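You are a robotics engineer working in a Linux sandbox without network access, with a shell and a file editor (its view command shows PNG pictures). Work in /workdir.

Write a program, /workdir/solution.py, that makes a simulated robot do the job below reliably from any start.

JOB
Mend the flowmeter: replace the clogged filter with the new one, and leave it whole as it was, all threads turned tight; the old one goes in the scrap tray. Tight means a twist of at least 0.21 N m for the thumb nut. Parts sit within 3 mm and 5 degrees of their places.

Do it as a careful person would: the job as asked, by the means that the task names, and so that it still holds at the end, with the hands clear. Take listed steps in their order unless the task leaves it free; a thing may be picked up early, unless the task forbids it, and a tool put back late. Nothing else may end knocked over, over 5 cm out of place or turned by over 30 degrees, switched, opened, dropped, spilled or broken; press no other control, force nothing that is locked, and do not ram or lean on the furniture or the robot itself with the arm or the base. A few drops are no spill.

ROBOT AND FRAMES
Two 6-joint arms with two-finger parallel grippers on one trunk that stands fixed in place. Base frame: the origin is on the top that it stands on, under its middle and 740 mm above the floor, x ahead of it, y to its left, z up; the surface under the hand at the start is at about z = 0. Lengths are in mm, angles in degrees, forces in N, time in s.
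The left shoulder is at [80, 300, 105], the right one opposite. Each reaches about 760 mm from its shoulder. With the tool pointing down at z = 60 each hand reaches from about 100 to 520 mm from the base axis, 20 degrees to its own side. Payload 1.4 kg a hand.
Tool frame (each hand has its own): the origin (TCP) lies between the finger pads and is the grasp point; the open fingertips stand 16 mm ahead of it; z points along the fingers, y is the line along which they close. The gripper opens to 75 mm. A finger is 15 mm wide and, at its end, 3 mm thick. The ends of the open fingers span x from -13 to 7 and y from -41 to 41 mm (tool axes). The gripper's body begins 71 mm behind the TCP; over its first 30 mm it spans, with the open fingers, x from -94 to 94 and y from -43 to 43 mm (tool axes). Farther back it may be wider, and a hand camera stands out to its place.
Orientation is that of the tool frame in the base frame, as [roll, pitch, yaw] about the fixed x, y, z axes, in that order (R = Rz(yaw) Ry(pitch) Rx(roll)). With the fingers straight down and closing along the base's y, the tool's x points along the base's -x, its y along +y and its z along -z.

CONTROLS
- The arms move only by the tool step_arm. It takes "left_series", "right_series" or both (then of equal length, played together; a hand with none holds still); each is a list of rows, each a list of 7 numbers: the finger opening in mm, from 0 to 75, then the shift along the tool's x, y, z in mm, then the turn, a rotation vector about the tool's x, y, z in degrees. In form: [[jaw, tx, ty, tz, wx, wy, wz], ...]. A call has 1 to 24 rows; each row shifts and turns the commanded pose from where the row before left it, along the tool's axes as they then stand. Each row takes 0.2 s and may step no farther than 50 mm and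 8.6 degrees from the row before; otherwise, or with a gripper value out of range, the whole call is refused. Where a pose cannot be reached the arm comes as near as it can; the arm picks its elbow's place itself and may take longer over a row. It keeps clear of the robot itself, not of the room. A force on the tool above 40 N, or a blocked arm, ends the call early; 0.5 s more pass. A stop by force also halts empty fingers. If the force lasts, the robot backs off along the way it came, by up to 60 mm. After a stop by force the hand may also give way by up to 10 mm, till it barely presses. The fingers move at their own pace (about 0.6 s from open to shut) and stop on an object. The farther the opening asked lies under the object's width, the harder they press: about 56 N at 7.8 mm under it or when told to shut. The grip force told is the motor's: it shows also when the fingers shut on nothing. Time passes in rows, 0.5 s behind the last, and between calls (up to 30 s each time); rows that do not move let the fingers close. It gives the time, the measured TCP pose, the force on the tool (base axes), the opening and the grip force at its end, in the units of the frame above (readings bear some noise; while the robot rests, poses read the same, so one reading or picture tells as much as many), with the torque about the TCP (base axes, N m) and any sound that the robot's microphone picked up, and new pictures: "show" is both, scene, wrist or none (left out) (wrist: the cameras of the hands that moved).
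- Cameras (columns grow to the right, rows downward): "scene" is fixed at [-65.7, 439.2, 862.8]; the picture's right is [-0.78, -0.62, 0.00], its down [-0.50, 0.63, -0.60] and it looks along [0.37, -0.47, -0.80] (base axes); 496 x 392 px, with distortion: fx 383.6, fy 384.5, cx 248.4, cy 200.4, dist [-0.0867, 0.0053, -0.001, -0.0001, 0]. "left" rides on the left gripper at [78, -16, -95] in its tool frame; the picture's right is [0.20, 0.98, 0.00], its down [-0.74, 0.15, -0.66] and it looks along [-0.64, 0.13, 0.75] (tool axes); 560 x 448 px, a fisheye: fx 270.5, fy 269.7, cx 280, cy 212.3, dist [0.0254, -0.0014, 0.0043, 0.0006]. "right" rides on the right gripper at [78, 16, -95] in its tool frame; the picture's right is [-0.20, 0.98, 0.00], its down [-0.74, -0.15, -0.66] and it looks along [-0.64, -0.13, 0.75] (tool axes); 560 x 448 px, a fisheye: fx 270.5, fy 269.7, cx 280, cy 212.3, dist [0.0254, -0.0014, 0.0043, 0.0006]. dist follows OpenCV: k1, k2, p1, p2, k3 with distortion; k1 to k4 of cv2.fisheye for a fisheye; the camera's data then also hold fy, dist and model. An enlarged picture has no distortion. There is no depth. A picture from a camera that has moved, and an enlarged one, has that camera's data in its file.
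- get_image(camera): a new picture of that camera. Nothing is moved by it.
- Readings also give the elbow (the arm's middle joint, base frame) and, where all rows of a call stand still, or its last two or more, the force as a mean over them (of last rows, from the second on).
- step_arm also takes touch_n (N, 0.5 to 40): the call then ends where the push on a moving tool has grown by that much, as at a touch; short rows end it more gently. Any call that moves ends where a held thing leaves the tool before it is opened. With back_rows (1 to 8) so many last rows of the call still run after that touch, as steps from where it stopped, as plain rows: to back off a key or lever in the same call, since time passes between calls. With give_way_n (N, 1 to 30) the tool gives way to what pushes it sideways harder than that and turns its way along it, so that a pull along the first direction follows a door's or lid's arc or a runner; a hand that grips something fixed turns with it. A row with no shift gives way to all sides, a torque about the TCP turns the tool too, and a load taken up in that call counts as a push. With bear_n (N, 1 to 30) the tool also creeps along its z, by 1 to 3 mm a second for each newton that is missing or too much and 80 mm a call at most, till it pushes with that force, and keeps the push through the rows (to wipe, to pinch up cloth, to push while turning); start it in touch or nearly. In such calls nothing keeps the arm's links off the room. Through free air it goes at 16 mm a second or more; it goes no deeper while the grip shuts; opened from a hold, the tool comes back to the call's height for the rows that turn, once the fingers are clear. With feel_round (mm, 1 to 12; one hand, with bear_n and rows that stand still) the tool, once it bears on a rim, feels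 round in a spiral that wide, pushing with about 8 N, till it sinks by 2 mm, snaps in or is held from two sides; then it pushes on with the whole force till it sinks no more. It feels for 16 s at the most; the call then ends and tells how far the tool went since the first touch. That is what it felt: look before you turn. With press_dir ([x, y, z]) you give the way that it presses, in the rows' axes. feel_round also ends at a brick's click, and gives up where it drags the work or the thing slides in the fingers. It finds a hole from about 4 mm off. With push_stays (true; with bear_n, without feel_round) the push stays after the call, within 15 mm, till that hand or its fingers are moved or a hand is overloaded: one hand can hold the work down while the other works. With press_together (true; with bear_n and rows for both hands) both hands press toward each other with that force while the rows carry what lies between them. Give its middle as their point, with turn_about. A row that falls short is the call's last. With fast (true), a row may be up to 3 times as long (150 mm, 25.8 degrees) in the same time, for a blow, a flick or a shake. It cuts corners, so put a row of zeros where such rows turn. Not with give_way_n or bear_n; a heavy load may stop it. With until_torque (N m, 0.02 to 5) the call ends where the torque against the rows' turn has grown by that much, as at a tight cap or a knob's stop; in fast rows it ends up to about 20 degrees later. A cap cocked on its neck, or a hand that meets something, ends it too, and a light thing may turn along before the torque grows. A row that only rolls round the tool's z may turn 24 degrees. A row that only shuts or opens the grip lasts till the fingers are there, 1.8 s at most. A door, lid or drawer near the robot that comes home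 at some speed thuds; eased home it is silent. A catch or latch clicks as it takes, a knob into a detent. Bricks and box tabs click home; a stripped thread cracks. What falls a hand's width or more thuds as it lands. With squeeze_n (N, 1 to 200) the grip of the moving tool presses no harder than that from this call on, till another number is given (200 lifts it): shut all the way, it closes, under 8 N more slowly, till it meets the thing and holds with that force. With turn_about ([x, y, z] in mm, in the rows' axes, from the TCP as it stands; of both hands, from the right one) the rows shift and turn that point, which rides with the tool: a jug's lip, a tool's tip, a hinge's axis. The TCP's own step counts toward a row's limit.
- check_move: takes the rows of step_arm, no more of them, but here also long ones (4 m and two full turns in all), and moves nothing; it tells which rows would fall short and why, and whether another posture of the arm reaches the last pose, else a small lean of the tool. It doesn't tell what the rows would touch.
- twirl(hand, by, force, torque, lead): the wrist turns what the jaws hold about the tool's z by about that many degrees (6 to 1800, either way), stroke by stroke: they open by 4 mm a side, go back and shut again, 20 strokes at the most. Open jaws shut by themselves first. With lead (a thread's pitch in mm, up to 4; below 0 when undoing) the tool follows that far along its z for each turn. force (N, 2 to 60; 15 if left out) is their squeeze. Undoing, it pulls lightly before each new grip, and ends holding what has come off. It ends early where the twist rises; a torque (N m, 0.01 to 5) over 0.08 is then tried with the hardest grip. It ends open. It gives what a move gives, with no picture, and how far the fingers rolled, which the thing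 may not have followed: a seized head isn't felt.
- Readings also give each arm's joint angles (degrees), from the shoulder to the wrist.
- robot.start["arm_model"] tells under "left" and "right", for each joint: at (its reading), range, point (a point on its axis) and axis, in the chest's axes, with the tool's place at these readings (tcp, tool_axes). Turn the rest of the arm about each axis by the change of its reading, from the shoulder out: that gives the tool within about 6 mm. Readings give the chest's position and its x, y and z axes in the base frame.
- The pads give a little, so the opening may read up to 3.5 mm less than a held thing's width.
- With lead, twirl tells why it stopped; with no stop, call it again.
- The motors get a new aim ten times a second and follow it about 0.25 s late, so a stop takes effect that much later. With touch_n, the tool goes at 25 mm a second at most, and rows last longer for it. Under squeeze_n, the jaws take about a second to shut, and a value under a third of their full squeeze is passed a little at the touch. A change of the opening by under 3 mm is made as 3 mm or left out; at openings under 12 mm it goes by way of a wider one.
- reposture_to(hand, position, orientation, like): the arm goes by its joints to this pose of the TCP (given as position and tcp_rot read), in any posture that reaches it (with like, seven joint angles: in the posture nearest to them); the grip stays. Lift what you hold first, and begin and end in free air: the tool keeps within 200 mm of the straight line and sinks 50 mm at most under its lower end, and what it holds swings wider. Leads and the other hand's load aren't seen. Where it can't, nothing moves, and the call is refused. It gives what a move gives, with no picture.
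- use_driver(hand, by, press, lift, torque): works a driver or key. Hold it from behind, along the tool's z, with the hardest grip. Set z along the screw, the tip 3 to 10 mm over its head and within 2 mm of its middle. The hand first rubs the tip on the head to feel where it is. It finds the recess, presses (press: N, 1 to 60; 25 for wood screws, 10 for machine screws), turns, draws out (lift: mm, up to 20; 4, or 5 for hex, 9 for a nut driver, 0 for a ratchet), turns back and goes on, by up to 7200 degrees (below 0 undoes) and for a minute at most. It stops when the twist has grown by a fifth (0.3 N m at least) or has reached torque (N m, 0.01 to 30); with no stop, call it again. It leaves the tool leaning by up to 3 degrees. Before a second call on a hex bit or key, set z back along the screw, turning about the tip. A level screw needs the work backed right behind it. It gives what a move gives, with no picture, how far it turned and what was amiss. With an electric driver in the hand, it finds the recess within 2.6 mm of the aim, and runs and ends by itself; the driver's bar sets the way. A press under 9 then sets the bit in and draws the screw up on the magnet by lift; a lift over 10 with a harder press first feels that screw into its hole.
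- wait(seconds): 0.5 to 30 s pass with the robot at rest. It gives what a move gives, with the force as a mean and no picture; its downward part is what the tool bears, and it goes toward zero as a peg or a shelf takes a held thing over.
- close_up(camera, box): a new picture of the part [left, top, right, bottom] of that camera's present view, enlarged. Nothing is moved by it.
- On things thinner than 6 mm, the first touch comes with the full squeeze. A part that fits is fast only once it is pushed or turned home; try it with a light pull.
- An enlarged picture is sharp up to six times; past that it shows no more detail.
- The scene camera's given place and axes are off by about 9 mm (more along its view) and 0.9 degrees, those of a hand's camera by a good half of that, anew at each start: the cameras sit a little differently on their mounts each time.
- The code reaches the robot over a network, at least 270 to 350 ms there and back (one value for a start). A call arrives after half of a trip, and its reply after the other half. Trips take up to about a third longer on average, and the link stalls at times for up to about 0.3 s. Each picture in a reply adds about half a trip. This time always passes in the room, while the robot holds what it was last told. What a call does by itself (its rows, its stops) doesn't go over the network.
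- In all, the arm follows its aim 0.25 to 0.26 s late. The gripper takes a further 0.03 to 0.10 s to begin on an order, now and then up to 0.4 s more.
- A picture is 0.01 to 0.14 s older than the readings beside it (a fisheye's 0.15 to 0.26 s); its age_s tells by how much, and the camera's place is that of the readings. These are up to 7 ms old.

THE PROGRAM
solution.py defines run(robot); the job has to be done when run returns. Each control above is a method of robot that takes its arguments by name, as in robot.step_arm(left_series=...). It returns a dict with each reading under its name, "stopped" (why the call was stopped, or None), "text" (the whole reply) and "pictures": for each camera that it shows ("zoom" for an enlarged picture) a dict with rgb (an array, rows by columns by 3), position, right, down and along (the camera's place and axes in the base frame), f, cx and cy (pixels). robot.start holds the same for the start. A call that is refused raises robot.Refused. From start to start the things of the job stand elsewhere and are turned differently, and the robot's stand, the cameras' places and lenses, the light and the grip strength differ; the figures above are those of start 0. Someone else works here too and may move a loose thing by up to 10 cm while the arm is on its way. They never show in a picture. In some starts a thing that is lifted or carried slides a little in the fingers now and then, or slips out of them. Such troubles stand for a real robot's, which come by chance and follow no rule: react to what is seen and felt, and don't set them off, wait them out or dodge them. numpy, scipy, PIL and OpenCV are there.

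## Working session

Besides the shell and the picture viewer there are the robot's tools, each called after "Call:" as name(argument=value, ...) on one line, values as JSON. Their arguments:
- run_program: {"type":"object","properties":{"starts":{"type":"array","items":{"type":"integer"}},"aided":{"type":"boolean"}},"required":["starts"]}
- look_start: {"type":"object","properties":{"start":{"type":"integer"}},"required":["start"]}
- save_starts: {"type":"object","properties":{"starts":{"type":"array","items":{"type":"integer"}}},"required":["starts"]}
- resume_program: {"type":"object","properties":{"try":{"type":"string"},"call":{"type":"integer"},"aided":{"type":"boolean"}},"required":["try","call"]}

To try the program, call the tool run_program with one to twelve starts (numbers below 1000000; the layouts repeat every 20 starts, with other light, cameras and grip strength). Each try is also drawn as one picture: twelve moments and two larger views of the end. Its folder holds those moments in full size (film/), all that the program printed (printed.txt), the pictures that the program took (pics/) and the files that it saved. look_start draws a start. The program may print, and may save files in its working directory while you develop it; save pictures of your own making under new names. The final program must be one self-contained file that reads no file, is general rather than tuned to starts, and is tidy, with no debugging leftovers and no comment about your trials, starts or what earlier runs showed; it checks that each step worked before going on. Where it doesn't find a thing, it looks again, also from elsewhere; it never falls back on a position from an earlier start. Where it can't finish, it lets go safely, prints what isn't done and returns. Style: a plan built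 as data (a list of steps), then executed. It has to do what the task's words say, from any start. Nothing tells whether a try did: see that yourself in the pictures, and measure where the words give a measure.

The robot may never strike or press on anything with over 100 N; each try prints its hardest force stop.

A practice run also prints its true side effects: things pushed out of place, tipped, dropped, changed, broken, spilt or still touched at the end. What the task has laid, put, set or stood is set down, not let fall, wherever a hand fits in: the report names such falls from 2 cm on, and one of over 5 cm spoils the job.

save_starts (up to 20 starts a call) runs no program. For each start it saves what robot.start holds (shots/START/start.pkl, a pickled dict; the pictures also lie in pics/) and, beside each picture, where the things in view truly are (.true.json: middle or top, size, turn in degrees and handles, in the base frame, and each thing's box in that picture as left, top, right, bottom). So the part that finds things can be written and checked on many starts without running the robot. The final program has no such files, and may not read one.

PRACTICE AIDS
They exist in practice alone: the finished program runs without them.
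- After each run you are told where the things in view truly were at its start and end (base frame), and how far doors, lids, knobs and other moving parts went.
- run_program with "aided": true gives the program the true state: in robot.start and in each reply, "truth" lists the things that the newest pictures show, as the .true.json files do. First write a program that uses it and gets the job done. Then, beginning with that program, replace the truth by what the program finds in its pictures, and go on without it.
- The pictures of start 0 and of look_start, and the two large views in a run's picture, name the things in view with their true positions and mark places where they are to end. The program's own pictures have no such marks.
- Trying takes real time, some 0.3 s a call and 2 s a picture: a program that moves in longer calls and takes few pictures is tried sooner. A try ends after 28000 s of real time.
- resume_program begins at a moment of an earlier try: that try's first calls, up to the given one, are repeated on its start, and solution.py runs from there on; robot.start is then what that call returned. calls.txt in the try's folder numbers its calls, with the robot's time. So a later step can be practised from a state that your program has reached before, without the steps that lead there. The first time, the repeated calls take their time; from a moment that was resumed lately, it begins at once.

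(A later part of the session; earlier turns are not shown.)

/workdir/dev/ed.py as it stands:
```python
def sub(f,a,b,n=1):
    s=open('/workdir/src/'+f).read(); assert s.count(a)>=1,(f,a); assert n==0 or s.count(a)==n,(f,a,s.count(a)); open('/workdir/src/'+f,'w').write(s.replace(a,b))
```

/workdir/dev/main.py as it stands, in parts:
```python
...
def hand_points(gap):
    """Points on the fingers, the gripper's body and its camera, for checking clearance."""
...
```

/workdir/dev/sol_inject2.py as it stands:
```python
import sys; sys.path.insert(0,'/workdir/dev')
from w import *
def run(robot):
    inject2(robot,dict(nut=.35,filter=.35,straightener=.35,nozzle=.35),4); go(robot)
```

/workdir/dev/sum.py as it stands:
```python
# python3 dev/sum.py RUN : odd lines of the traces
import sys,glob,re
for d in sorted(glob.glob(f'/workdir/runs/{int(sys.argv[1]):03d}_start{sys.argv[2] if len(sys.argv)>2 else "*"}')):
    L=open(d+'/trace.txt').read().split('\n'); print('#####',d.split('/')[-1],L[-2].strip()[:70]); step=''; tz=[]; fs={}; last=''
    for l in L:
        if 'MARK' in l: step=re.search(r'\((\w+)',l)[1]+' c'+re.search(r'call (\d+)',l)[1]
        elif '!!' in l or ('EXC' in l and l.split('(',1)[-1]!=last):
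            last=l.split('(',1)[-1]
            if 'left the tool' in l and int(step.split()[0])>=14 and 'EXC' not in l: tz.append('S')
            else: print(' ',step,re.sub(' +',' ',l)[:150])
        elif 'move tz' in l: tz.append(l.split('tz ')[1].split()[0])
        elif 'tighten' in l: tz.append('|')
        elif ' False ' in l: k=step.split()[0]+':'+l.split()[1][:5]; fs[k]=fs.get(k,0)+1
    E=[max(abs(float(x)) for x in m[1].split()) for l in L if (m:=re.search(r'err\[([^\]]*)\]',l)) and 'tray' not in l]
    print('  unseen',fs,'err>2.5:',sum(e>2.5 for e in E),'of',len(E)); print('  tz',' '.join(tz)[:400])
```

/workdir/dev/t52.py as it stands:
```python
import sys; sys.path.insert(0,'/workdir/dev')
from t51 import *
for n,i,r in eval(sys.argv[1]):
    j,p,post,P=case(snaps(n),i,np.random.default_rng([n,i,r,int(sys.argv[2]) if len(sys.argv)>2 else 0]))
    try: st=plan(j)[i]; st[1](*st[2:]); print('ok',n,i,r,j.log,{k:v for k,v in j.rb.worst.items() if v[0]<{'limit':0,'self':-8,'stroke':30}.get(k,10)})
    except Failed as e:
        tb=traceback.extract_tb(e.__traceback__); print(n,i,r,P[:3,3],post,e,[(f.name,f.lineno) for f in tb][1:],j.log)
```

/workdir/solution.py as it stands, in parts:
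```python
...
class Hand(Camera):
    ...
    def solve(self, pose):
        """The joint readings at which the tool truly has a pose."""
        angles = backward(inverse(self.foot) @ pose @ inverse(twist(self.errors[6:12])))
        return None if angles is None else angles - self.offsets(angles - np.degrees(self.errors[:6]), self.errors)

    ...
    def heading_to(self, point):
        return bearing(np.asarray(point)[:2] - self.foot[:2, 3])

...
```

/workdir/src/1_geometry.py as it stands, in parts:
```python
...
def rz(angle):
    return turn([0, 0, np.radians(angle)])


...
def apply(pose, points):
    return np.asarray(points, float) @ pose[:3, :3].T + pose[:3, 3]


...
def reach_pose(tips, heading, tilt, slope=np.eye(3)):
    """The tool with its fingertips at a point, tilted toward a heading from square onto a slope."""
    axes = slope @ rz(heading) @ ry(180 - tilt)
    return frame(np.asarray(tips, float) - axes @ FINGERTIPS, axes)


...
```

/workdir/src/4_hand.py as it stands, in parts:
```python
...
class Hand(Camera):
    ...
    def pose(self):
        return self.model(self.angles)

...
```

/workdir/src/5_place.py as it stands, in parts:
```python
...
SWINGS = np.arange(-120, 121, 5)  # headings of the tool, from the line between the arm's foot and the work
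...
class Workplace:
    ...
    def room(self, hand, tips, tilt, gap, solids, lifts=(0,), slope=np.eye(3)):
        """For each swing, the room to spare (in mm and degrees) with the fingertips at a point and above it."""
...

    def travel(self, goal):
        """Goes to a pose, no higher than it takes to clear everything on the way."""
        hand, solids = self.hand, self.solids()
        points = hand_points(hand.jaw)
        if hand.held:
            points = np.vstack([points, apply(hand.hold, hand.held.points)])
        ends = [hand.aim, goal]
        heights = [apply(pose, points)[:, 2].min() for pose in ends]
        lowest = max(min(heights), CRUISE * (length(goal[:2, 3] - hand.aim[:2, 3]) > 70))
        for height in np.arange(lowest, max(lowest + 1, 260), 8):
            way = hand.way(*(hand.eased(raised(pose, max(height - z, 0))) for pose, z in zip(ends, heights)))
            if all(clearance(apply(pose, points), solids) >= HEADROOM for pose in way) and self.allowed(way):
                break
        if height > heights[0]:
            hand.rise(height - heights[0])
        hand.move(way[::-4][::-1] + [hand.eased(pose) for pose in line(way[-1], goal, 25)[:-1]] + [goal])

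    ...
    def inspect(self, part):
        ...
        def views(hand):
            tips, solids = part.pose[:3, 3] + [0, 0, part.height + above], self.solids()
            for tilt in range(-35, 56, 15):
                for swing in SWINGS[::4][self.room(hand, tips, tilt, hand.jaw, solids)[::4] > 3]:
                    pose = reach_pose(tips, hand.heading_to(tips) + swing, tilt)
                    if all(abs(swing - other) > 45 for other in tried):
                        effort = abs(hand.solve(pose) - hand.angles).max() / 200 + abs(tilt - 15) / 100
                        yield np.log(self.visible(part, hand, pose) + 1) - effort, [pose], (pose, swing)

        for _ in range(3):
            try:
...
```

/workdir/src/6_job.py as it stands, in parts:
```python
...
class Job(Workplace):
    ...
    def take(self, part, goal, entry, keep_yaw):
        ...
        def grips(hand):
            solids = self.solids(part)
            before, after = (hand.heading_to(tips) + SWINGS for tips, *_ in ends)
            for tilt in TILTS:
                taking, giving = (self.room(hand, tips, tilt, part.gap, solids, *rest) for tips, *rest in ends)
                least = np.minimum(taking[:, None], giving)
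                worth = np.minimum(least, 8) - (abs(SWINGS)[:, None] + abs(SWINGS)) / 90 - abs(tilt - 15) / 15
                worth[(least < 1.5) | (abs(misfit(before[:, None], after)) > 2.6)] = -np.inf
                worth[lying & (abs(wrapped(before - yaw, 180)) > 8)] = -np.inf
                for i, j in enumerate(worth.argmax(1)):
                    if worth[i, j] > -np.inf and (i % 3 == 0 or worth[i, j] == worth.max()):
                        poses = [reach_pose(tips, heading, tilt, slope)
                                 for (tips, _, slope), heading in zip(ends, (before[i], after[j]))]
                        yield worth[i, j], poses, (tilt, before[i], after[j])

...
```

```bash
cd /workdir && cat > /tmp/e3.py <<'E'
import sys; sys.path.insert(0,'/workdir/dev')
from ed import sub
sub('5_place.py','''    def travel(self, goal):
''','''    def overreach(self, tips, headings, tilt):
        """For each heading, how far the gripper gets out beyond the meter, where other things may stand."""
        points = apply(reach_pose([0, 0, 0], 0, tilt), hand_points(60))
        outward = self.posts.pose[:3, 0] - [0, 0, 0.4]
        return np.array([max(((points @ rz(heading).T + tips) @ outward).max() - 130, 0) for heading in headings])

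    def travel(self, goal):
''')
sub('6_job.py','''                worth[(least < 1.5) |''','''                worth -= self.overreach(ends[0][0], before, tilt)[:, None] / 8
                worth[(least < 1.5) |''')
E
python3 /tmp/e3.py && python3 dev/build.py && python3 dev/t52.py '[(5,14,0),(5,14,1),(1,5,0),(1,5,1),(11,5,1),(2,5,1),(14,5,0),(14,5,1),(11,12,0)]'
```

```text
ok 5 14 0 ['L', 'L'] {'leaf': (7, 14, 'inspect')}
ok 5 14 1 ['L'] {'leaf': (8, 14, 'inspect')}
ok 1 5 0 ['L'] {'leaf': (-14, 5, 'take/take')}
ok 1 5 1 ['L'] {'leaf': (2, 5, 'take/take')}
ok 11 5 1 ['L'] {'leaf': (-54, 5, 'take/take'), 'leafA': (-25, 5, 'take/take')}
ok 2 5 1 ['L', 'L'] {}
ok 14 5 0 ['L', 'L'] {'leaf': (-34, 5, 'inspect')}
ok 14 5 1 ['L'] {}
ok 11 12 0 ['L'] {'leaf': (0, 12, 'take/take')}
```

```bash
cd /workdir && cat > /tmp/e4.py <<'E'
import sys; sys.path.insert(0,'/workdir/dev')
from ed import sub
sub('5_place.py','''                for swing in SWINGS[::4][self.room(hand, tips, tilt, hand.jaw, solids)[::4] > 3]:
                    pose = reach_pose(tips, hand.heading_to(tips) + swing, tilt)
                    if all(abs(swing - other) > 45 for other in tried):
                        effort = abs(hand.solve(pose) - hand.angles).max() / 200 + abs(tilt - 15) / 100
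''','''                for swing in SWINGS[::4][self.room(hand, tips, tilt, hand.jaw, solids)[::4] > 3]:
                    heading = hand.heading_to(tips) + swing
                    pose = reach_pose(tips, heading, tilt)
                    if all(abs(swing - other) > 45 for other in tried):
                        effort = abs(hand.solve(pose) - hand.angles).max() / 200 + abs(tilt - 15) / 100
                        effort += self.overreach(tips, [heading], tilt)[0] / 30
''')
E
python3 /tmp/e4.py && python3 dev/build.py && python3 dev/t52.py '[(5,14,0),(14,5,0),(1,5,0)]'; cp dev/sol_inject2.py solution.py
```

```text
ok 5 14 0 ['L', 'L'] {}
ok 14 5 0 ['L', 'L'] {'leaf': (-34, 5, 'inspect')}
ok 1 5 0 ['L'] {'leaf': (-14, 5, 'take/take')}
```

Call:
run_program(starts=[54,57,59,61,56,55,60,62,65,71,74,67], aided=true)

```text
start 54: the program ran to its end; ended at 1917 s after 1080 calls; force stops 0; side effects: none; picture: runs/041_start54/film.png
truly, at the start (base frame, mm): new filter middle [269.0, 446.0, 14.0], turned -163.0 degrees; flow straightener middle [310.0, 250.0, 91.0], turned -90.0 degrees; inlet nozzle middle [327.0, 249.0, 93.0], turned -91.0 degrees; thumb nut middle [378.0, 250.0, 70.0], turned -90.0 degrees; thumb nut middle [276.0, 309.0, 70.0], turned -90.0 degrees; thumb nut middle [276.0, 191.0, 70.0], turned -90.0 degrees; scrap top [330.0, -69.0, 4.0], turned -59.0 degrees; notebook middle [590.0, -280.0, 7.0], turned -104.0 degrees; leaflet middle [544.0, 270.0, 133.0], turned -91.0 degrees; scrap tray middle [330.0, -69.0, 20.0], turned -59.0 degrees; calculator middle [640.0, -90.0, 10.0], turned -84.0 degrees
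truly, at the end (base frame, mm): flow straightener middle [309.0, 250.0, 91.0], turned -100.0 degrees; inlet nozzle middle [326.0, 250.0, 93.0], turned -90.0 degrees; thumb nut middle [378.0, 250.0, 70.0], turned 74.0 degrees; thumb nut middle [276.0, 309.0, 70.0], turned 163.0 degrees; thumb nut middle [276.0, 191.0, 70.0], turned 180.0 degrees; clogged filter middle [331.0, -70.0, 18.0], turned -140.0 degrees; scrap top [330.0, -69.0, 4.0], turned -59.0 degrees; leaflet middle [544.0, 270.0, 133.0], turned -91.0 degrees
Trouble: the thumb nut 1 slipped from the fingers
Trouble: the inlet nozzle slipped from the fingers
Trouble: the inlet nozzle slipped from the fingers
Trouble: the clogged filter slipped from the fingers
done t=1916

start 57: the program ran to its end; ended at 1888 s after 1025 calls; force stops 0; side effects: none; picture: runs/041_start57/film.png
truly, at the start (base frame, mm): new filter middle [161.0, 124.0, 14.0], turned -47.0 degrees; flow straightener middle [360.0, 100.0, 91.0], turned -90.0 degrees; inlet nozzle middle [377.0, 100.0, 93.0], turned -90.0 degrees; thumb nut middle [428.0, 100.0, 70.0], turned -90.0 degrees; thumb nut middle [326.0, 159.0, 70.0], turned -90.0 degrees; thumb nut middle [326.0, 41.0, 70.0], turned -90.0 degrees; scrap top [347.0, -261.0, 4.0], turned -106.0 degrees; scrap tray middle [347.0, -261.0, 20.0], turned -106.0 degrees; notebook middle [640.0, -430.0, 7.0], turned -104.0 degrees; leaflet middle [592.0, 62.0, 133.0], turned -82.0 degrees; calculator middle [690.0, -240.0, 10.0], turned -84.0 degrees; carton middle [680.0, 570.0, 40.0], turned -85.0 degrees
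truly, at the end (base frame, mm): flow straightener middle [360.0, 99.0, 91.0], turned -82.0 degrees; inlet nozzle middle [378.0, 100.0, 93.0], turned -90.0 degrees; thumb nut middle [428.0, 100.0, 70.0], turned 106.0 degrees; thumb nut middle [326.0, 159.0, 70.0], turned 60.0 degrees; thumb nut middle [326.0, 41.0, 70.0], turned -56.0 degrees; clogged filter middle [349.0, -263.0, 18.0], turned -130.0 degrees; scrap top [347.0, -261.0, 4.0], turned -106.0 degrees; scrap tray middle [347.0, -261.0, 20.0], turned -106.0 degrees
Trouble: the inlet nozzle slipped from the fingers
Trouble: the inlet nozzle slipped from the fingers
Trouble: the inlet nozzle slipped from the fingers
done t=1888

start 59: the program ran to its end; ended at 4065 s after 1651 calls; force stops 0; side effects: none; picture: runs/041_start59/film.png
truly, at the start (base frame, mm): new filter middle [286.0, 503.0, 14.0], turned -43.0 degrees; flow straightener middle [360.0, 250.0, 91.0], turned -90.0 degrees; inlet nozzle middle [377.0, 250.0, 93.0], turned -90.0 degrees; thumb nut middle [428.0, 250.0, 70.0], turned -90.0 degrees; thumb nut middle [326.0, 309.0, 70.0], turned -90.0 degrees; thumb nut middle [326.0, 191.0, 70.0], turned -90.0 degrees; scrap top [313.0, 31.0, 4.0], turned -106.0 degrees; leaflet middle [609.0, 302.0, 133.0], turned -81.0 degrees; notebook middle [640.0, -280.0, 7.0], turned -104.0 degrees; scrap tray middle [313.0, 31.0, 20.0], turned -106.0 degrees; calculator middle [690.0, -90.0, 10.0], turned -84.0 degrees
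truly, at the end (base frame, mm): flow straightener middle [359.0, 250.0, 91.0], turned -105.0 degrees; inlet nozzle middle [376.0, 250.0, 93.0], turned -90.0 degrees; thumb nut middle [428.0, 250.0, 70.0], turned 95.0 degrees; thumb nut middle [326.0, 309.0, 70.0], turned 87.0 degrees; thumb nut middle [326.0, 191.0, 70.0], turned 168.0 degrees; clogged filter middle [318.0, 27.0, 28.0], turned 38.0 degrees; scrap top [313.0, 31.0, 4.0], turned -106.0 degrees
Trouble: the thumb nut 3 slipped from the fingers
Trouble: the inlet nozzle slipped from the fingers
Trouble: the inlet nozzle slipped from the fingers
Trouble: row 1 steps farther than a row can; nothing moved
Trouble: the clogged filter slipped from the fingers
Trouble: the clogged filter is not to be seen
Trouble: the clogged filter is not to be seen
Trouble: the clogged filter is not to be seen
done t=4064

start 61: the program ran to its end; ended at 2015 s after 1113 calls; force stops 0; side effects: none; picture: runs/041_start61/film.png
truly, at the start (base frame, mm): new filter middle [253.0, 562.0, 14.0], turned -53.0 degrees; flow straightener middle [360.0, 250.0, 91.0], turned -90.0 degrees; inlet nozzle middle [377.0, 250.0, 93.0], turned -90.0 degrees; thumb nut middle [428.0, 250.0, 70.0], turned -90.0 degrees; thumb nut middle [326.0, 309.0, 70.0], turned -90.0 degrees; thumb nut middle [326.0, 191.0, 70.0], turned -90.0 degrees; leaflet middle [603.0, 262.0, 133.0], turned -92.0 degrees; notebook middle [640.0, -280.0, 7.0], turned -104.0 degrees; scrap tray middle [284.0, 5.0, 20.0], turned -59.0 degrees; calculator middle [690.0, -90.0, 10.0], turned -84.0 degrees
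truly, at the end (base frame, mm): flow straightener middle [359.0, 250.0, 91.0], turned -91.0 degrees; inlet nozzle middle [377.0, 251.0, 93.0], turned -90.0 degrees; thumb nut middle [428.0, 250.0, 70.0], turned 72.0 degrees; thumb nut middle [326.0, 309.0, 70.0], turned 81.0 degrees; thumb nut middle [326.0, 191.0, 70.0], turned -72.0 degrees; clogged filter middle [281.0, 6.0, 18.0], turned -135.0 degrees; scrap top [284.0, 5.0, 4.0], turned -59.0 degrees
Trouble: the thumb nut 1 slipped from the fingers
Trouble: the thumb nut 3 slipped from the fingers
Trouble: the thumb nut 3 slipped from the fingers
Trouble: the inlet nozzle slipped from the fingers
done t=2015

start 56: the program ran to its end; ended at 1854 s after 1034 calls; force stops 0; side effects: none; picture: runs/041_start56/film.png
truly, at the start (base frame, mm): new filter middle [299.0, 312.0, 14.0], turned -57.0 degrees; flow straightener middle [360.0, 100.0, 91.0], turned -90.0 degrees; inlet nozzle middle [377.0, 100.0, 93.0], turned -90.0 degrees; thumb nut middle [428.0, 100.0, 70.0], turned -90.0 degrees; thumb nut middle [326.0, 159.0, 70.0], turned -90.0 degrees; thumb nut middle [326.0, 41.0, 70.0], turned -90.0 degrees; scrap top [360.0, -210.0, 4.0], turned -88.0 degrees; scrap tray middle [360.0, -210.0, 20.0], turned -88.0 degrees; notebook middle [640.0, -430.0, 7.0], turned -104.0 degrees; leaflet middle [637.0, 97.0, 133.0], turned -82.0 degrees; calculator middle [690.0, -240.0, 10.0], turned -84.0 degrees; carton middle [680.0, 570.0, 40.0], turned -85.0 degrees
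truly, at the end (base frame, mm): flow straightener middle [360.0, 101.0, 91.0], turned -81.0 degrees; inlet nozzle middle [376.0, 101.0, 93.0], turned -90.0 degrees; thumb nut middle [428.0, 100.0, 70.0], turned 139.0 degrees; thumb nut middle [326.0, 159.0, 70.0], turned 45.0 degrees; thumb nut middle [326.0, 41.0, 70.0], turned 40.0 degrees; clogged filter middle [361.0, -213.0, 18.0], turned -119.0 degrees; scrap top [360.0, -210.0, 4.0], turned -88.0 degrees; scrap tray middle [360.0, -210.0, 20.0], turned -88.0 degrees
Trouble: the inlet nozzle slipped from the fingers
Trouble: the inlet nozzle slipped from the fingers
Trouble: the inlet nozzle slipped from the fingers
Trouble: the inlet nozzle slipped from the fingers
done t=1854

start 55: the program ran to its end; ended at 2234 s after 1375 calls; force stops 0; side effects: none; picture: runs/041_start55/film.png
truly, at the start (base frame, mm): new filter middle [143.0, 200.0, 14.0], turned 146.0 degrees; flow straightener middle [310.0, 200.0, 91.0], turned -90.0 degrees; inlet nozzle middle [327.0, 200.0, 93.0], turned -90.0 degrees; thumb nut middle [378.0, 200.0, 70.0], turned -90.0 degrees; thumb nut middle [276.0, 259.0, 70.0], turned -90.0 degrees; thumb nut middle [276.0, 141.0, 70.0], turned -90.0 degrees; scrap top [192.0, -45.0, 4.0], turned -63.0 degrees; leaflet middle [626.0, 315.0, 133.0], turned -88.0 degrees; notebook middle [590.0, -330.0, 7.0], turned -104.0 degrees; calculator middle [640.0, -140.0, 10.0], turned -84.0 degrees; scrap tray middle [192.0, -45.0, 20.0], turned -63.0 degrees; carton middle [630.0, 670.0, 40.0], turned -85.0 degrees
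truly, at the end (base frame, mm): flow straightener middle [310.0, 201.0, 91.0], turned -91.0 degrees; inlet nozzle middle [327.0, 200.0, 93.0], turned -90.0 degrees; thumb nut middle [378.0, 200.0, 70.0], turned 80.0 degrees; thumb nut middle [276.0, 259.0, 70.0], turned 166.0 degrees; thumb nut middle [276.0, 141.0, 70.0], turned 118.0 degrees; clogged filter middle [192.0, -45.0, 18.0], turned -139.0 degrees; scrap top [192.0, -45.0, 4.0], turned -63.0 degrees
Trouble: the thumb nut 1 slipped from the fingers
Trouble: the thumb nut 1 slipped from the fingers
Trouble: the thumb nut 2 slipped from the fingers
Trouble: the new filter slipped from the fingers
done t=2234

start 60: the program ran to its end; ended at 1880 s after 1078 calls; force stops 0; side effects: none; picture: runs/041_start60/film.png
truly, at the start (base frame, mm): new filter middle [159.0, 197.0, 14.0], turned -121.0 degrees; flow straightener middle [310.0, 50.0, 91.0], turned -90.0 degrees; inlet nozzle middle [327.0, 50.0, 93.0], turned -90.0 degrees; thumb nut middle [378.0, 50.0, 70.0], turned -90.0 degrees; thumb nut middle [276.0, 109.0, 70.0], turned -90.0 degrees; thumb nut middle [276.0, -9.0, 70.0], turned -90.0 degrees; scrap top [337.0, -289.0, 4.0], turned -111.0 degrees; scrap tray middle [337.0, -289.0, 20.0], turned -111.0 degrees; calculator middle [640.0, -290.0, 10.0], turned -84.0 degrees; notebook middle [590.0, -480.0, 7.0], turned -104.0 degrees; carton middle [630.0, 520.0, 40.0], turned -85.0 degrees; leaflet middle [637.0, 52.0, 133.0], turned -91.0 degrees
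truly, at the end (base frame, mm): flow straightener middle [310.0, 50.0, 91.0], turned -89.0 degrees; inlet nozzle middle [327.0, 50.0, 93.0], turned -90.0 degrees; thumb nut middle [378.0, 50.0, 70.0], turned 180.0 degrees; thumb nut middle [276.0, 109.0, 70.0], turned 55.0 degrees; thumb nut middle [276.0, -9.0, 70.0], turned 106.0 degrees; clogged filter middle [338.0, -289.0, 18.0], turned -168.0 degrees; scrap top [337.0, -289.0, 4.0], turned -111.0 degrees; scrap tray middle [337.0, -289.0, 20.0], turned -111.0 degrees; notebook middle [590.0, -480.0, 7.0], turned -104.0 degrees
Trouble: the clogged filter slipped from the fingers
Trouble: the new filter slipped from the fingers
Trouble: the thumb nut 3 slipped from the fingers
done t=1880

start 62: the program ran to its end; ended at 1930 s after 1040 calls; force stops 0; side effects: none; picture: runs/041_start62/film.png
truly, at the start (base frame, mm): new filter middle [211.0, 176.0, 14.0], turned 159.0 degrees; flow straightener middle [360.0, 100.0, 91.0], turned -90.0 degrees; inlet nozzle middle [377.0, 100.0, 93.0], turned -90.0 degrees; thumb nut middle [428.0, 100.0, 70.0], turned -90.0 degrees; thumb nut middle [326.0, 159.0, 70.0], turned -90.0 degrees; thumb nut middle [326.0, 41.0, 70.0], turned -90.0 degrees; scrap top [321.0, -175.0, 4.0], turned -78.0 degrees; scrap tray middle [321.0, -175.0, 20.0], turned -78.0 degrees; leaflet middle [641.0, 191.0, 133.0], turned -87.0 degrees; notebook middle [640.0, -430.0, 7.0], turned -104.0 degrees; calculator middle [690.0, -240.0, 10.0], turned -84.0 degrees; carton middle [680.0, 570.0, 40.0], turned -85.0 degrees
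truly, at the end (base frame, mm): flow straightener middle [360.0, 100.0, 91.0], turned -90.0 degrees; inlet nozzle middle [377.0, 101.0, 93.0], turned -90.0 degrees; thumb nut middle [428.0, 100.0, 70.0], turned 4.0 degrees; thumb nut middle [326.0, 159.0, 70.0], turned 52.0 degrees; thumb nut middle [326.0, 41.0, 70.0], turned -114.0 degrees; clogged filter middle [318.0, -177.0, 18.0], turned -116.0 degrees; scrap top [321.0, -175.0, 4.0], turned -78.0 degrees; scrap tray middle [321.0, -175.0, 20.0], turned -78.0 degrees
Trouble: the thumb nut 3 slipped from the fingers
Trouble: the thumb nut 3 slipped from the fingers
Trouble: the flow straightener slipped from the fingers
done t=1930

start 65: the program ran to its end; ended at 2163 s after 1218 calls; force stops 0; side effects: none; picture: runs/041_start65/film.png
truly, at the start (base frame, mm): new filter middle [320.0, 380.0, 14.0], turned -163.0 degrees; flow straightener middle [260.0, 150.0, 91.0], turned -90.0 degrees; inlet nozzle middle [277.0, 150.0, 93.0], turned -90.0 degrees; thumb nut middle [328.0, 150.0, 70.0], turned -90.0 degrees; thumb nut middle [226.0, 209.0, 70.0], turned -90.0 degrees; thumb nut middle [226.0, 91.0, 70.0], turned -90.0 degrees; scrap top [168.0, -100.0, 4.0], turned -113.0 degrees; notebook middle [540.0, -380.0, 7.0], turned -104.0 degrees; leaflet middle [536.0, 126.0, 133.0], turned -92.0 degrees; calculator middle [590.0, -190.0, 10.0], turned -84.0 degrees; scrap tray middle [168.0, -100.0, 20.0], turned -113.0 degrees; carton middle [580.0, 620.0, 40.0], turned -85.0 degrees
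truly, at the end (base frame, mm): flow straightener middle [260.0, 150.0, 91.0], turned -91.0 degrees; inlet nozzle middle [277.0, 151.0, 93.0], turned -90.0 degrees; thumb nut middle [328.0, 150.0, 70.0], turned 82.0 degrees; thumb nut middle [226.0, 209.0, 70.0], turned 0.0 degrees; thumb nut middle [226.0, 91.0, 70.0], turned 167.0 degrees; clogged filter middle [169.0, -102.0, 18.0], turned -128.0 degrees; scrap top [168.0, -100.0, 4.0], turned -113.0 degrees; notebook middle [540.0, -380.0, 7.0], turned -104.0 degrees; scrap tray middle [168.0, -100.0, 20.0], turned -113.0 degrees
Trouble: the thumb nut 1 slipped from the fingers
Trouble: the thumb nut 1 slipped from the fingers
Trouble: the thumb nut 2 slipped from the fingers
Trouble: the thumb nut 2 slipped from the fingers
done t=2163

start 71: the program ran to its end; ended at 2193 s after 1296 calls; force stops 0; side effects: none; picture: runs/041_start71/film.png
truly, at the start (base frame, mm): new filter middle [194.0, 522.0, 14.0], turned 78.0 degrees; inlet nozzle middle [276.0, 250.0, 93.0], turned -90.0 degrees; thumb nut middle [328.0, 250.0, 70.0], turned -90.0 degrees; thumb nut middle [226.0, 309.0, 70.0], turned -90.0 degrees; thumb nut middle [226.0, 191.0, 70.0], turned -90.0 degrees; scrap top [171.0, -30.0, 4.0], turned -126.0 degrees; leaflet middle [505.0, 349.0, 133.0], turned -98.0 degrees; notebook middle [540.0, -280.0, 7.0], turned -104.0 degrees; calculator middle [590.0, -90.0, 10.0], turned -84.0 degrees; scrap tray middle [171.0, -30.0, 20.0], turned -126.0 degrees
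truly, at the end (base frame, mm): flow straightener middle [259.0, 250.0, 91.0], turned 166.0 degrees; inlet nozzle middle [277.0, 250.0, 93.0], turned -90.0 degrees; thumb nut middle [226.0, 309.0, 70.0], turned -26.0 degrees; thumb nut middle [226.0, 191.0, 70.0], turned -106.0 degrees; clogged filter middle [174.0, -36.0, 18.0], turned -147.0 degrees; scrap top [171.0, -30.0, 4.0], turned -126.0 degrees; leaflet middle [505.0, 349.0, 133.0], turned -98.0 degrees
Trouble: the flow straightener slipped from the fingers
Trouble: the flow straightener slipped from the fingers
Trouble: the flow straightener slipped from the fingers
Trouble: the flow straightener slipped from the fingers
done t=2192

start 74: the program ran to its end; ended at 1795 s after 1070 calls; force stops 0; side effects: none; picture: runs/041_start74/film.png
truly, at the start (base frame, mm): new filter middle [269.0, 446.0, 14.0], turned -163.0 degrees; flow straightener middle [310.0, 250.0, 91.0], turned -90.0 degrees; inlet nozzle middle [327.0, 249.0, 93.0], turned -91.0 degrees; thumb nut middle [378.0, 250.0, 70.0], turned -90.0 degrees; thumb nut middle [276.0, 309.0, 70.0], turned -90.0 degrees; thumb nut middle [276.0, 191.0, 70.0], turned -90.0 degrees; scrap top [330.0, -69.0, 4.0], turned -59.0 degrees; leaflet middle [544.0, 270.0, 133.0], turned -91.0 degrees; notebook middle [590.0, -280.0, 7.0], turned -104.0 degrees; scrap tray middle [330.0, -69.0, 20.0], turned -59.0 degrees; calculator middle [640.0, -90.0, 10.0], turned -84.0 degrees
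truly, at the end (base frame, mm): inlet nozzle middle [328.0, 251.0, 93.0], turned -90.0 degrees; thumb nut middle [378.0, 250.0, 70.0], turned 93.0 degrees; thumb nut middle [276.0, 309.0, 70.0], turned -77.0 degrees; thumb nut middle [276.0, 191.0, 70.0], turned -172.0 degrees; leaflet middle [544.0, 270.0, 133.0], turned -91.0 degrees
Trouble: the new filter slipped from the fingers
Trouble: the inlet nozzle slipped from the fingers
Trouble: the thumb nut 1 slipped from the fingers
Trouble: the thumb nut 2 slipped from the fingers
done t=1795

start 67: the program ran to its end; ended at 2211 s after 1185 calls; force stops 0; side effects: none; picture: runs/041_start67/film.png
truly, at the start (base frame, mm): new filter middle [173.0, 243.0, 14.0], turned -163.0 degrees; flow straightener middle [360.0, 0.0, 91.0], turned -90.0 degrees; inlet nozzle middle [377.0, 0.0, 93.0], turned -90.0 degrees; thumb nut middle [428.0, 0.0, 70.0], turned -90.0 degrees; thumb nut middle [326.0, 59.0, 70.0], turned -90.0 degrees; thumb nut middle [326.0, -59.0, 70.0], turned -90.0 degrees; scrap top [322.0, -293.0, 4.0], turned -85.0 degrees; scrap tray middle [322.0, -293.0, 20.0], turned -85.0 degrees; leaflet middle [630.0, 101.0, 133.0], turned -72.0 degrees; calculator middle [690.0, -340.0, 10.0], turned -84.0 degrees; carton middle [680.0, 470.0, 40.0], turned -85.0 degrees; notebook middle [640.0, -530.0, 7.0], turned -104.0 degrees
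truly, at the end (base frame, mm): flow straightener middle [360.0, -1.0, 91.0], turned -84.0 degrees; inlet nozzle middle [377.0, -1.0, 93.0], turned -90.0 degrees; thumb nut middle [428.0, 0.0, 70.0], turned -107.0 degrees; thumb nut middle [326.0, 59.0, 70.0], turned 179.0 degrees; thumb nut middle [326.0, -59.0, 70.0], turned -108.0 degrees; clogged filter middle [320.0, -294.0, 18.0], turned -136.0 degrees; scrap top [322.0, -293.0, 4.0], turned -85.0 degrees; scrap tray middle [322.0, -293.0, 20.0], turned -85.0 degrees
Trouble: the thumb nut 3 slipped from the fingers
Trouble: the thumb nut 3 slipped from the fingers
Trouble: the inlet nozzle slipped from the fingers
Trouble: the inlet nozzle slipped from the fingers
done t=2211
```

```bash
cd /workdir; python3 dev/sum.py 41 | grep -v "^  tz" | cut -c1-150 | grep -v "EXC.*slipped" | head -100
```

```text
##### 041_start54 1916.4  == MARK (None, 'end') call 1080 rt 1852
  5 c43  214.1 !! INJECTED DROP thumb nut 1 [ 68.9 -0.6 105.1] lean 0 row 0 of 1
  5 c43  259.6 !! step_arm stopped in row 7 (left hand): the held thing left the tool; the commanded pose is now the measured one ["left joints allow 
  5 c43  268.7 !! step_arm stopped in row 7 (left hand): the held thing left the tool; the commanded pose is now the measured one ["left joints allow 
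  5 c43  277.8 !! step_arm stopped in row 7 (left hand): the held thing left the tool; the commanded pose is now the measured one ["left joints allow 
  5 c43  287.1 !! step_arm stopped in row 7 (left hand): the held thing left the tool; the commanded pose is now the measured one ["left joints allow 
  8 c362  752.0 !! INJECTED DROP inlet nozzle [ 0.1 0.1 130.3] lean 0 row 0 of 1
  8 c362  807.5 !! INJECTED DROP inlet nozzle [ -1.9 -0.1 130.3] lean 0 row 0 of 1
  10 c554 1027.8 !! INJECTED DROP clogged filter [-0.9 0.4 78.9] lean 0 row 0 of 2
  unseen {'8:sight': 1} err>2.5: 2 of 106
##### 041_start55 2233.7  == MARK (None, 'end') call 1375 rt 2054
  5 c43  215.9 !! INJECTED DROP thumb nut 1 [ 69.3 -0.9 105.1] lean 0 row 0 of 1
  5 c43  259.7 !! step_arm stopped in row 6 (left hand): the held thing left the tool; the commanded pose is now the measured one ["left joints allow 
  5 c43  268.7 !! step_arm stopped in row 8 (left hand): the held thing left the tool; the commanded pose is now the measured one ["left joints allow 
  5 c43  278.1 !! step_arm stopped in row 6 (left hand): the held thing left the tool; the commanded pose is now the measured one ["left joints allow 
  5 c43  286.8 !! step_arm stopped in row 8 (left hand): the held thing left the tool; the commanded pose is now the measured one ["left joints allow 
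  5 c43  326.6 !! INJECTED DROP thumb nut 1 [ 66.7 -0.2 105.1] lean 0 row 0 of 1
  5 c43  363.2 !! step_arm stopped in row 7 (left hand): the held thing left the tool; the commanded pose is now the measured one ["left joints allow 
  5 c43  372.8 !! step_arm stopped in row 7 (left hand): the held thing left the tool; the commanded pose is now the measured one ["left joints allow 
  5 c43  382.3 !! step_arm stopped in row 7 (left hand): the held thing left the tool; the commanded pose is now the measured one ["left joints allow 
  5 c43  392.1 !! step_arm stopped in row 7 (left hand): the held thing left the tool; the commanded pose is now the measured one ["left joints allow 
  6 c243  607.2 !! INJECTED DROP thumb nut 2 [-34.4 59. 111.3] lean 0 row 0 of 3
  6 c243  653.8 !! step_arm stopped in row 8 (left hand): the held thing left the tool; the commanded pose is now the measured one ["left joints allow
  11 c668 1230.3 EXC best OutOfReach('neither hand can get there')
  11 c668 1296.5 !! INJECTED DROP new filter [-173.6 3.6 75.5] lean 4 row 3 of 5
  11 c668 1347.8 EXC best OutOfReach('neither hand can get there')
  unseen {'8:sight': 1, '9:sight': 1, '11:sight': 2} err>2.5: 3 of 116
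##### 041_start56 1854.2  == MARK (None, 'end') call 1034 rt 1771
  8 c280  638.4 !! INJECTED DROP inlet nozzle [ 0.5 0.3 130.2] lean 0 row 0 of 1
  8 c280  691.7 !! INJECTED DROP inlet nozzle [ 0.2 -1.6 130.2] lean 0 row 0 of 1
  8 c280  747.4 !! INJECTED DROP inlet nozzle [ -0.6 0.7 130.1] lean 0 row 0 of 1
  8 c280  803.3 !! INJECTED DROP inlet nozzle [ 1.1 -0.5 130.3] lean 0 row 0 of 1
  unseen {'8:sight': 1, '11:sight': 2} err>2.5: 5 of 106
##### 041_start57 1887.7  == MARK (None, 'end') call 1025 rt 1758
  8 c277  677.8 !! INJECTED DROP inlet nozzle [ 0.1 -0.6 130.1] lean 0 row 0 of 1
  8 c277  733.8 !! INJECTED DROP inlet nozzle [ -0. -0.2 130.3] lean 0 row 0 of 1
  8 c277  793.6 !! INJECTED DROP inlet nozzle [ -0.4 1.9 130.5] lean 0 row 0 of 1
  9 c446  952.9 !! INJECTED DROP flow straightener [-1. -0.1 94. ] lean 0 row 0 of 1
  unseen {'8:sight': 2, '11:sight': 2} err>2.5: 3 of 102
##### 041_start59 4064.4  == MARK (None, 'end') call 1650 rt 4615
  7 c194  566.4 !! INJECTED DROP thumb nut 3 [-34.9 -59.3 106.1] lean 0 row 0 of 1
  7 c194  623.5 !! step_arm stopped in row 8 (left hand): the held thing left the tool; the commanded pose is now the measured one ["left joints allow
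  8 c327  750.0 !! INJECTED DROP inlet nozzle [ 0.7 2. 130.3] lean 0 row 0 of 1
  8 c327  803.7 !! INJECTED DROP inlet nozzle [ 0.2 -1. 130.2] lean 0 row 0 of 1
  10 c524 1043.4 !! INJECTED DROP clogged filter [ -46. -219. 21.] lean 0 row 4 of 6
  10 c524 1048.9 EXC move Refused('row 1 steps farther than a row can; nothing moved')
  10 c524 1055.4 !! step_arm stopped in row 7 (left hand): the held thing left the tool; the commanded pose is now the measured one ["left joints allo
  10 c524 1108.5 EXC best OutOfReach('neither hand can get there')
  10 c524 1663.6 EXC locate Failed('the clogged filter is not to be seen')
  10 c524 1768.3 EXC best OutOfReach('neither hand can get there')
  10 c524 2351.9 EXC locate Failed('the clogged filter is not to be seen')
  10 c524 2413.9 EXC best OutOfReach('neither hand can get there')
  10 c524 3060.0 EXC locate Failed('the clogged filter is not to be seen')
  10 c524 3149.4 EXC best OutOfReach('neither hand can get there')
  unseen {'8:sight': 1, '10:sight': 371, '11:sight': 2} err>2.5: 6 of 112
##### 041_start60 1880.3  == MARK (None, 'end') call 1078 rt 1813
  10 c412  892.9 !! INJECTED DROP clogged filter [ 25.8 -345.4 63.6] lean 8 row 4 of 10
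  11 c525 1017.5 !! INJECTED DROP new filter [-152.3 149.5 26.8] lean 0 row 0 of 7
  16 c947 1658.6 !! INJECTED DROP thumb nut 3 [ 35.3 -57.8 76.6] lean 0 row 0 of 3
  unseen {'3:sight': 8, '8:sight': 1, '10:sight': 5, '11:sight': 4} err>2.5: 14 of 106
##### 041_start61 2015.1  == MARK (None, 'end') call 1113 rt 1888
  5 c75  274.1 !! INJECTED DROP thumb nut 1 [ 66.4 0.1 105.1] lean 0 row 0 of 1
  5 c75  313.9 !! step_arm stopped in row 7 (left hand): the held thing left the tool; the commanded pose is now the measured one ["left joints allow 
  5 c75  323.0 !! step_arm stopped in row 7 (left hand): the held thing left the tool; the commanded pose is now the measured one ["left joints allow 
  5 c75  331.8 !! step_arm stopped in row 7 (left hand): the held thing left the tool; the commanded pose is now the measured one ["left joints allow 
  5 c75  340.6 !! step_arm stopped in row 7 (left hand): the held thing left the tool; the commanded pose is now the measured one ["left joints allow 
  5 c75  349.3 !! step_arm stopped in row 7 (left hand): the held thing left the tool; the commanded pose is now the measured one ["left joints allow 
  7 c295  730.8 !! INJECTED DROP thumb nut 3 [-32.5 -59.7 105.1] lean 0 row 0 of 1
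  7 c295  776.0 !! step_arm stopped in row 7 (left hand): the held thing left the tool; the commanded pose is now the measured one ["left joints allow
  7 c295  823.8 !! INJECTED DROP thumb nut 3 [-33.4 -58.3 105.1] lean 0 row 0 of 1
  7 c295  874.6 !! step_arm stopped in row 8 (left hand): the held thing left the tool; the commanded pose is now the measured one ["left joints allow
  8 c484 1003.5 !! INJECTED DROP inlet nozzle [ 1.2 0.3 130.2] lean 0 row 0 of 1
  unseen {'1:spot_': 11, '4:sight': 1, '11:sight': 2} err>2.5: 2 of 110
##### 041_start62 1929.9  == MARK (None, 'end') call 1040 rt 1827
  7 c200  588.5 !! INJECTED DROP thumb nut 3 [-33.2 -59.8 105.1] lean 0 row 0 of 1
  7 c200  628.7 !! step_arm stopped in row 7 (left hand): the held thing left the tool; the commanded pose is now the measured one ["left joints allow
  7 c200  637.4 !! step_arm stopped in row 7 (left hand): the held thing left the tool; the commanded pose is now the measured one ["left joints allow
  7 c200  646.4 !! step_arm stopped in row 7 (left hand): the held thing left the tool; the commanded pose is now the measured one ["left joints allow
  7 c200  683.1 !! INJECTED DROP thumb nut 3 [-33.7 -60.1 105.1] lean 0 row 0 of 1
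  7 c200  721.7 !! step_arm stopped in row 7 (left hand): the held thing left the tool; the commanded pose is now the measured one ["left joints allow
  7 c200  730.3 !! step_arm stopped in row 5 (left hand): the held thing left the tool; the commanded pose is now the measured one ["left joints allow
  7 c200  738.1 !! step_arm stopped in row 8 (left hand): the held thing left the tool; the commanded pose is now the measured one ["left joints allow
  7 c200  747.3 !! step_arm stopped in row 7 (left hand): the held thing left the tool; the commanded pose is now the measured one ["left joints allow
  9 c453  939.6 !! INJECTED DROP flow straightener [-0.9 -0.1 94.1] lean 0 row 0 of 1
  12 c629 1191.6 !! INJECTED DROP flow straightener [ -2.3 203.6 35.8] lean 0 row 1 of 6
  unseen {'4:sight': 1, '8:sight': 1, '11:sight': 2} err>2.5: 4 of 108
##### 041_start65 2163.1  == MARK (None, 'end') call 1218 rt 1964
  5 c48  224.8 !! INJECTED DROP thumb nut 1 [ 68.8 -0. 105.1] lean 0 row 0 of 1
  5 c48  263.9 !! step_arm stopped in row 7 (left hand): the held thing left the tool; the commanded pose is now the measured one ["left joints allow 
  5 c48  273.7 !! step_arm stopped in row 7 (left hand): the held thing left the tool; the commanded pose is now the measured one ["left joints allow 
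  5 c48  317.1 !! INJECTED DROP thumb nut 1 [ 70.2 0.9 105.3] lean 1 row 0 of 1
  5 c48  356.2 !! step_arm stopped in row 7 (left hand): the held thing left the tool; the commanded pose is now the measured one ["left joints allow 
  5 c48  364.9 !! step_arm stopped in row 5 (left hand): the held thing left the tool; the commanded pose is now the measured one ["left joints allow 
  5 c48  373.0 !! step_arm stopped in row 7 (left hand): the held thing left the tool; the commanded pose is now the measured one ["left joints allow 
  5 c48  382.5 !! step_arm stopped in row 7 (left hand): the held thing left the tool; the commanded pose is now the measured one ["left joints allow 
  6 c242  652.8 !! INJECTED DROP thumb nut 2 [-33.4 58.2 110.9] lean 0 row 0 of 3
  6 c242  756.2 !! INJECTED DROP thumb nut 2 [-34.1 58.8 124.1] lean 0 row 1 of 3
  unseen {'4:sight': 1, '11:sight': 1, '12:sight': 1} err>2.5: 0 of 111
##### 041_start67 2211.3  == MARK (None, 'end') call 1185 rt 2078
  7 c251  558.3 !! step_arm stopped in row 2 (left hand): the held thing left the tool; the commanded pose is now the measured one ["left joints allow
```

```bash
cd /workdir && awk '/MARK \(10/,/MARK \(11/' runs/041_start59/trace.txt | grep -v "allows\|use$\|look_at_meter True\|pattern\|travel\|slide\|synchronise\|grip (" | cut -c1-150 | sed 's/  */ /g' | awk 'NR<60 || NR>330' | head -130
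```

```text
 986.0 == MARK (10, 'put the clogged filter in the scrap tray') call 524 rt 950
 986.0 locate scrap tray
 986.0 best left [20]
 995.3 sight scrap tray left False #347 share 0.29 n 72 P0
 995.3 spot scrap tray
 995.3 sight scrap tray left True #360 share 0.64 n 89 P0 [ -47.8 -218.3 -0.8] 74.1 err[-0.8 0.7 -0.8] yaw -16.0 tilt 0
 995.3 best left [20]
1005.0 sight scrap tray left True #361 share 0.87 n 224 P0 [ -46.6 -218.4 -0.8] 74.1 err[ 0.4 0.6 -0.8] yaw -16.0 tilt 0
1005.0 locate clogged filter
1005.0 best left [40]
1011.3 sight clogged filter left True #363 share 0.93 n 211 P0 [ 0.3 1.6 50.1] -0.0 err[ 0.3 0.6 -0.3] yaw 1.0 tilt 0
1011.3 lies_at thumb nut 1
1011.3 sight thumb nut 1 left True #365 share 0.90 n 173 P0 [34.4 59.8 56.3] 24.5 err[-0.6 -0.2 0.2] yaw 220.0 tilt 0
1011.3 lies_at thumb nut 2
1011.3 sight thumb nut 2 left True #367 share 0.85 n 94 P0 [-70.3 0.4 55.7] 45.7 err[-0.3 -0.6 -0.4] yaw 244.0 tilt 0
1011.3 lies_at thumb nut 3
1011.3 sight thumb nut 3 left True #369 share 0.86 n 124 P0 [ 34.2 -58.3 56. ] 44.6 err[ 0.2 -0.3 -0.1] yaw -41.0 tilt 0
1011.3 take clogged filter
1011.3 best left [ 0. -9.8 -47.3]
1024.0 sight clogged filter left True #371 share 0.98 n 214 P0 [-0.2 1. 50.4] -0.0 err[-0.2 0. -0. ] yaw 1.0 tilt 0
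1030.0 ease_down [-0.2 1. 60.9] off [-0.3 -0.2 -1.2]
1036.7 locate scrap tray
1036.7 best left [20]
1043.4 sight scrap tray left True #372 share 0.86 n 203 P0 [ -46. -219. -0.3] 73.6 err[ 1. -0. -0.3] yaw -16.0 tilt 0
1043.4 put
1043.4 check_hold True #373 share 0.93 n 249 [ -47.4 -218.6 114.7] lean 9.0 yaw -17.4 hold [ 1.7 -0. 24. ] err[-1.3 0.4 0.2] yaw -17.0 tilt 10
1043.4 !! INJECTED DROP clogged filter [ -46. -219. 21.] lean 0 row 4 of 6
1048.9 EXC move Refused('row 1 steps farther than a row can; nothing moved')
1048.9 EXC put Refused('row 1 steps farther than a row can; nothing moved')
1048.9 recover
1048.9 put
1050.7 check_hold True #377 share 0.86 n 203 [ -45.4 -218.9 4. ] lean 0.3 yaw -37.4 hold [ 1.8 0.1 42.2] err[-0.4 -0.9 -0.5] yaw -31.0 tilt 0
1055.4 !! step_arm stopped in row 7 (left hand): the held thing left the tool; the commanded pose is now the measured one ["left joints allow a tur
1055.4 EXC move Lost('the clogged filter slipped from the fingers')
1055.4 EXC put Lost('the clogged filter slipped from the fingers')
1055.4 EXC recover Lost('the clogged filter slipped from the fingers')
1055.4 recover
1059.4 locate clogged filter
1059.4 best left [40]
1064.5 sight clogged filter left False #407 share 0.19 n 42 P0
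1064.5 spot clogged filter
1064.5 sight clogged filter left False #437 share 0.31 n 45 P0
1064.5 sight clogged filter left False #467 share 0.00 n 0 P0
1064.5 sight clogged filter left False #497 share 0.03 n 1 P0
1064.5 sight clogged filter left False #527 share 0.27 n 39 P0
1064.5 sight clogged filter left True #557 share 0.00 n 0 P0 [ 143.2 -115.2 1.9] -37.3 err[206.5 123.9 -12.6] yaw 46.0 tilt 90
1064.5 best left [40]
1108.5 sight clogged filter left False #587 share 0.06 n 14 P0
1108.5 spot clogged filter
1108.5 sight clogged filter left False #617 share 0.27 n 46 P0
1108.5 sight clogged filter left False #647 share 0.23 n 39 P0
1108.5 sight clogged filter left True #677 share 0.43 n 55 P90 [ 398.7 -239.7 15.9] 79.1 err[460.7 0.3 11.9] yaw 46.0 tilt 90
1108.5 EXC best OutOfReach('neither hand can get there')
1145.1 spot clogged filter
1145.1 sight clogged filter scene False #707 share 0.07 n 8 P90
1145.1 sight clogged filter scene False #737 share 0.13 n 15 P90
1145.1 sight clogged filter scene False #767 share 0.09 n 11 P90
1145.1 sight clogged filter scene False #797 share 0.07 n 8 P90
1145.1 sight clogged filter scene False #827 share 0.13 n 15 P90
2312.5 sight clogged filter scene False #7436 share 0.17 n 20 P0
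2350.5 spot clogged filter
2351.9 sight clogged filter left False #7466 share 0.08 n 7 P0
2351.9 sight clogged filter left False #7496 share 0.11 n 9 P0
2351.9 sight clogged filter left False #7526 share 0.09 n 8 P0
2351.9 sight clogged filter left False #7556 share 0.11 n 9 P0
2351.9 spot clogged filter
2351.9 sight clogged filter scene False #7586 share 0.15 n 17 P0
2351.9 sight clogged filter scene False #7616 share 0.07 n 8 P0
2351.9 sight clogged filter scene False #7646 share 0.15 n 18 P0
2351.9 sight clogged filter scene False #7676 share 0.15 n 17 P0
2351.9 sight clogged filter scene False #7706 share 0.07 n 8 P0
2351.9 sight clogged filter scene False #7736 share 0.16 n 19 P0
2351.9 EXC locate Failed('the clogged filter is not to be seen')
2351.9 recover
2406.8 locate scrap tray
2406.8 best left [20]
2413.9 sight scrap tray left True #7737 share 0.99 n 256 P0 [ -47.3 -218.5 -0.1] 73.9 err[-0.3 0.5 -0.1] yaw -16.0 tilt 0
2413.9 locate clogged filter
2413.9 EXC best OutOfReach('neither hand can get there')
2413.9 EXC best OutOfReach('neither hand can get there')
2413.9 EXC best OutOfReach('neither hand can get there')
2422.2 spot clogged filter
2422.2 sight clogged filter scene False #7767 share 0.07 n 8 P0
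2422.2 sight clogged filter scene False #7797 share 0.14 n 17 P0
2422.2 sight clogged filter scene False #7827 share 0.15 n 18 P0
2422.2 sight clogged filter scene False #7857 share 0.07 n 8 P0
2422.2 sight clogged filter scene False #7887 share 0.14 n 17 P0
2422.2 sight clogged filter scene False #7917 share 0.16 n 19 P0
2461.7 spot clogged filter
2463.2 sight clogged filter left False #7947 share 0.00 n 0 P0
2463.2 sight clogged filter left False #7977 share 0.00 n 0 P0
2463.2 sight clogged filter left False #8007 share 0.00 n 0 P0
2463.2 sight clogged filter left False #8037 share 0.00 n 0 P0
2463.2 sight clogged filter left False #8067 share 0.00 n 0 P0
2463.2 sight clogged filter left False #8097 share 0.00 n 0 P0
2463.2 spot clogged filter
2463.2 sight clogged filter scene False #8127 share 0.07 n 8 P0
2463.2 sight clogged filter scene False #8157 share 0.14 n 17 P0
2463.2 sight clogged filter scene False #8187 share 0.17 n 20 P0
2463.2 sight clogged filter scene False #8217 share 0.07 n 8 P0
2463.2 sight clogged filter scene False #8247 share 0.15 n 17 P0
2463.2 sight clogged filter scene False #8277 share 0.15 n 17 P0
2508.2 spot clogged filter
2509.6 sight clogged filter left False #8307 share 0.00 n 0 P0
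2509.6 sight clogged filter left False #8337 share 0.00 n 0 P0
2509.6 sight clogged filter left False #8367 share 0.00 n 0 P0
2509.6 sight clogged filter left False #8397 share 0.00 n 0 P0
2509.6 sight clogged filter left False #8427 share 0.00 n 0 P0
2509.6 sight clogged filter left False #8457 share 0.00 n 0 P0
2509.6 spot clogged filter
2509.6 sight clogged filter scene False #8487 share 0.07 n 8 P0
2509.6 sight clogged filter scene False #8517 share 0.14 n 17 P0
2509.6 sight clogged filter scene False #8547 share 0.15 n 18 P0
2509.6 sight clogged filter scene False #8577 share 0.07 n 8 P0
2509.6 sight clogged filter scene False #8607 share 0.15 n 17 P0
2509.6 sight clogged filter scene False #8637 share 0.16 n 19 P0
2556.2 spot clogged filter
2557.7 sight clogged filter left False #8667 share 0.00 n 0 P0
2557.7 sight clogged filter left False #8697 share 0.36 n 9 P0
2557.7 sight clogged filter left False #8727 share 0.00 n 0 P0
2557.7 sight clogged filter left False #8757 share 0.00 n 0 P0
2557.7 sight clogged filter left False #8787 share 0.24 n 9 P0
2557.7 sight clogged filter left False #8817 share 0.00 n 0 P0
2557.7 spot clogged filter
2557.7 sight clogged filter scene False #8847 share 0.07 n 8 P0
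2557.7 sight clogged filter scene False #8877 share 0.13 n 16 P0
2557.7 sight clogged filter scene False #8907 share 0.18 n 21 P0
2557.7 sight clogged filter scene False #8937 share 0.07 n 8 P0
2557.7 sight clogged filter scene False #8967 share 0.14 n 17 P0
2557.7 sight clogged filter scene False #8997 share 0.18 n 21 P0
```

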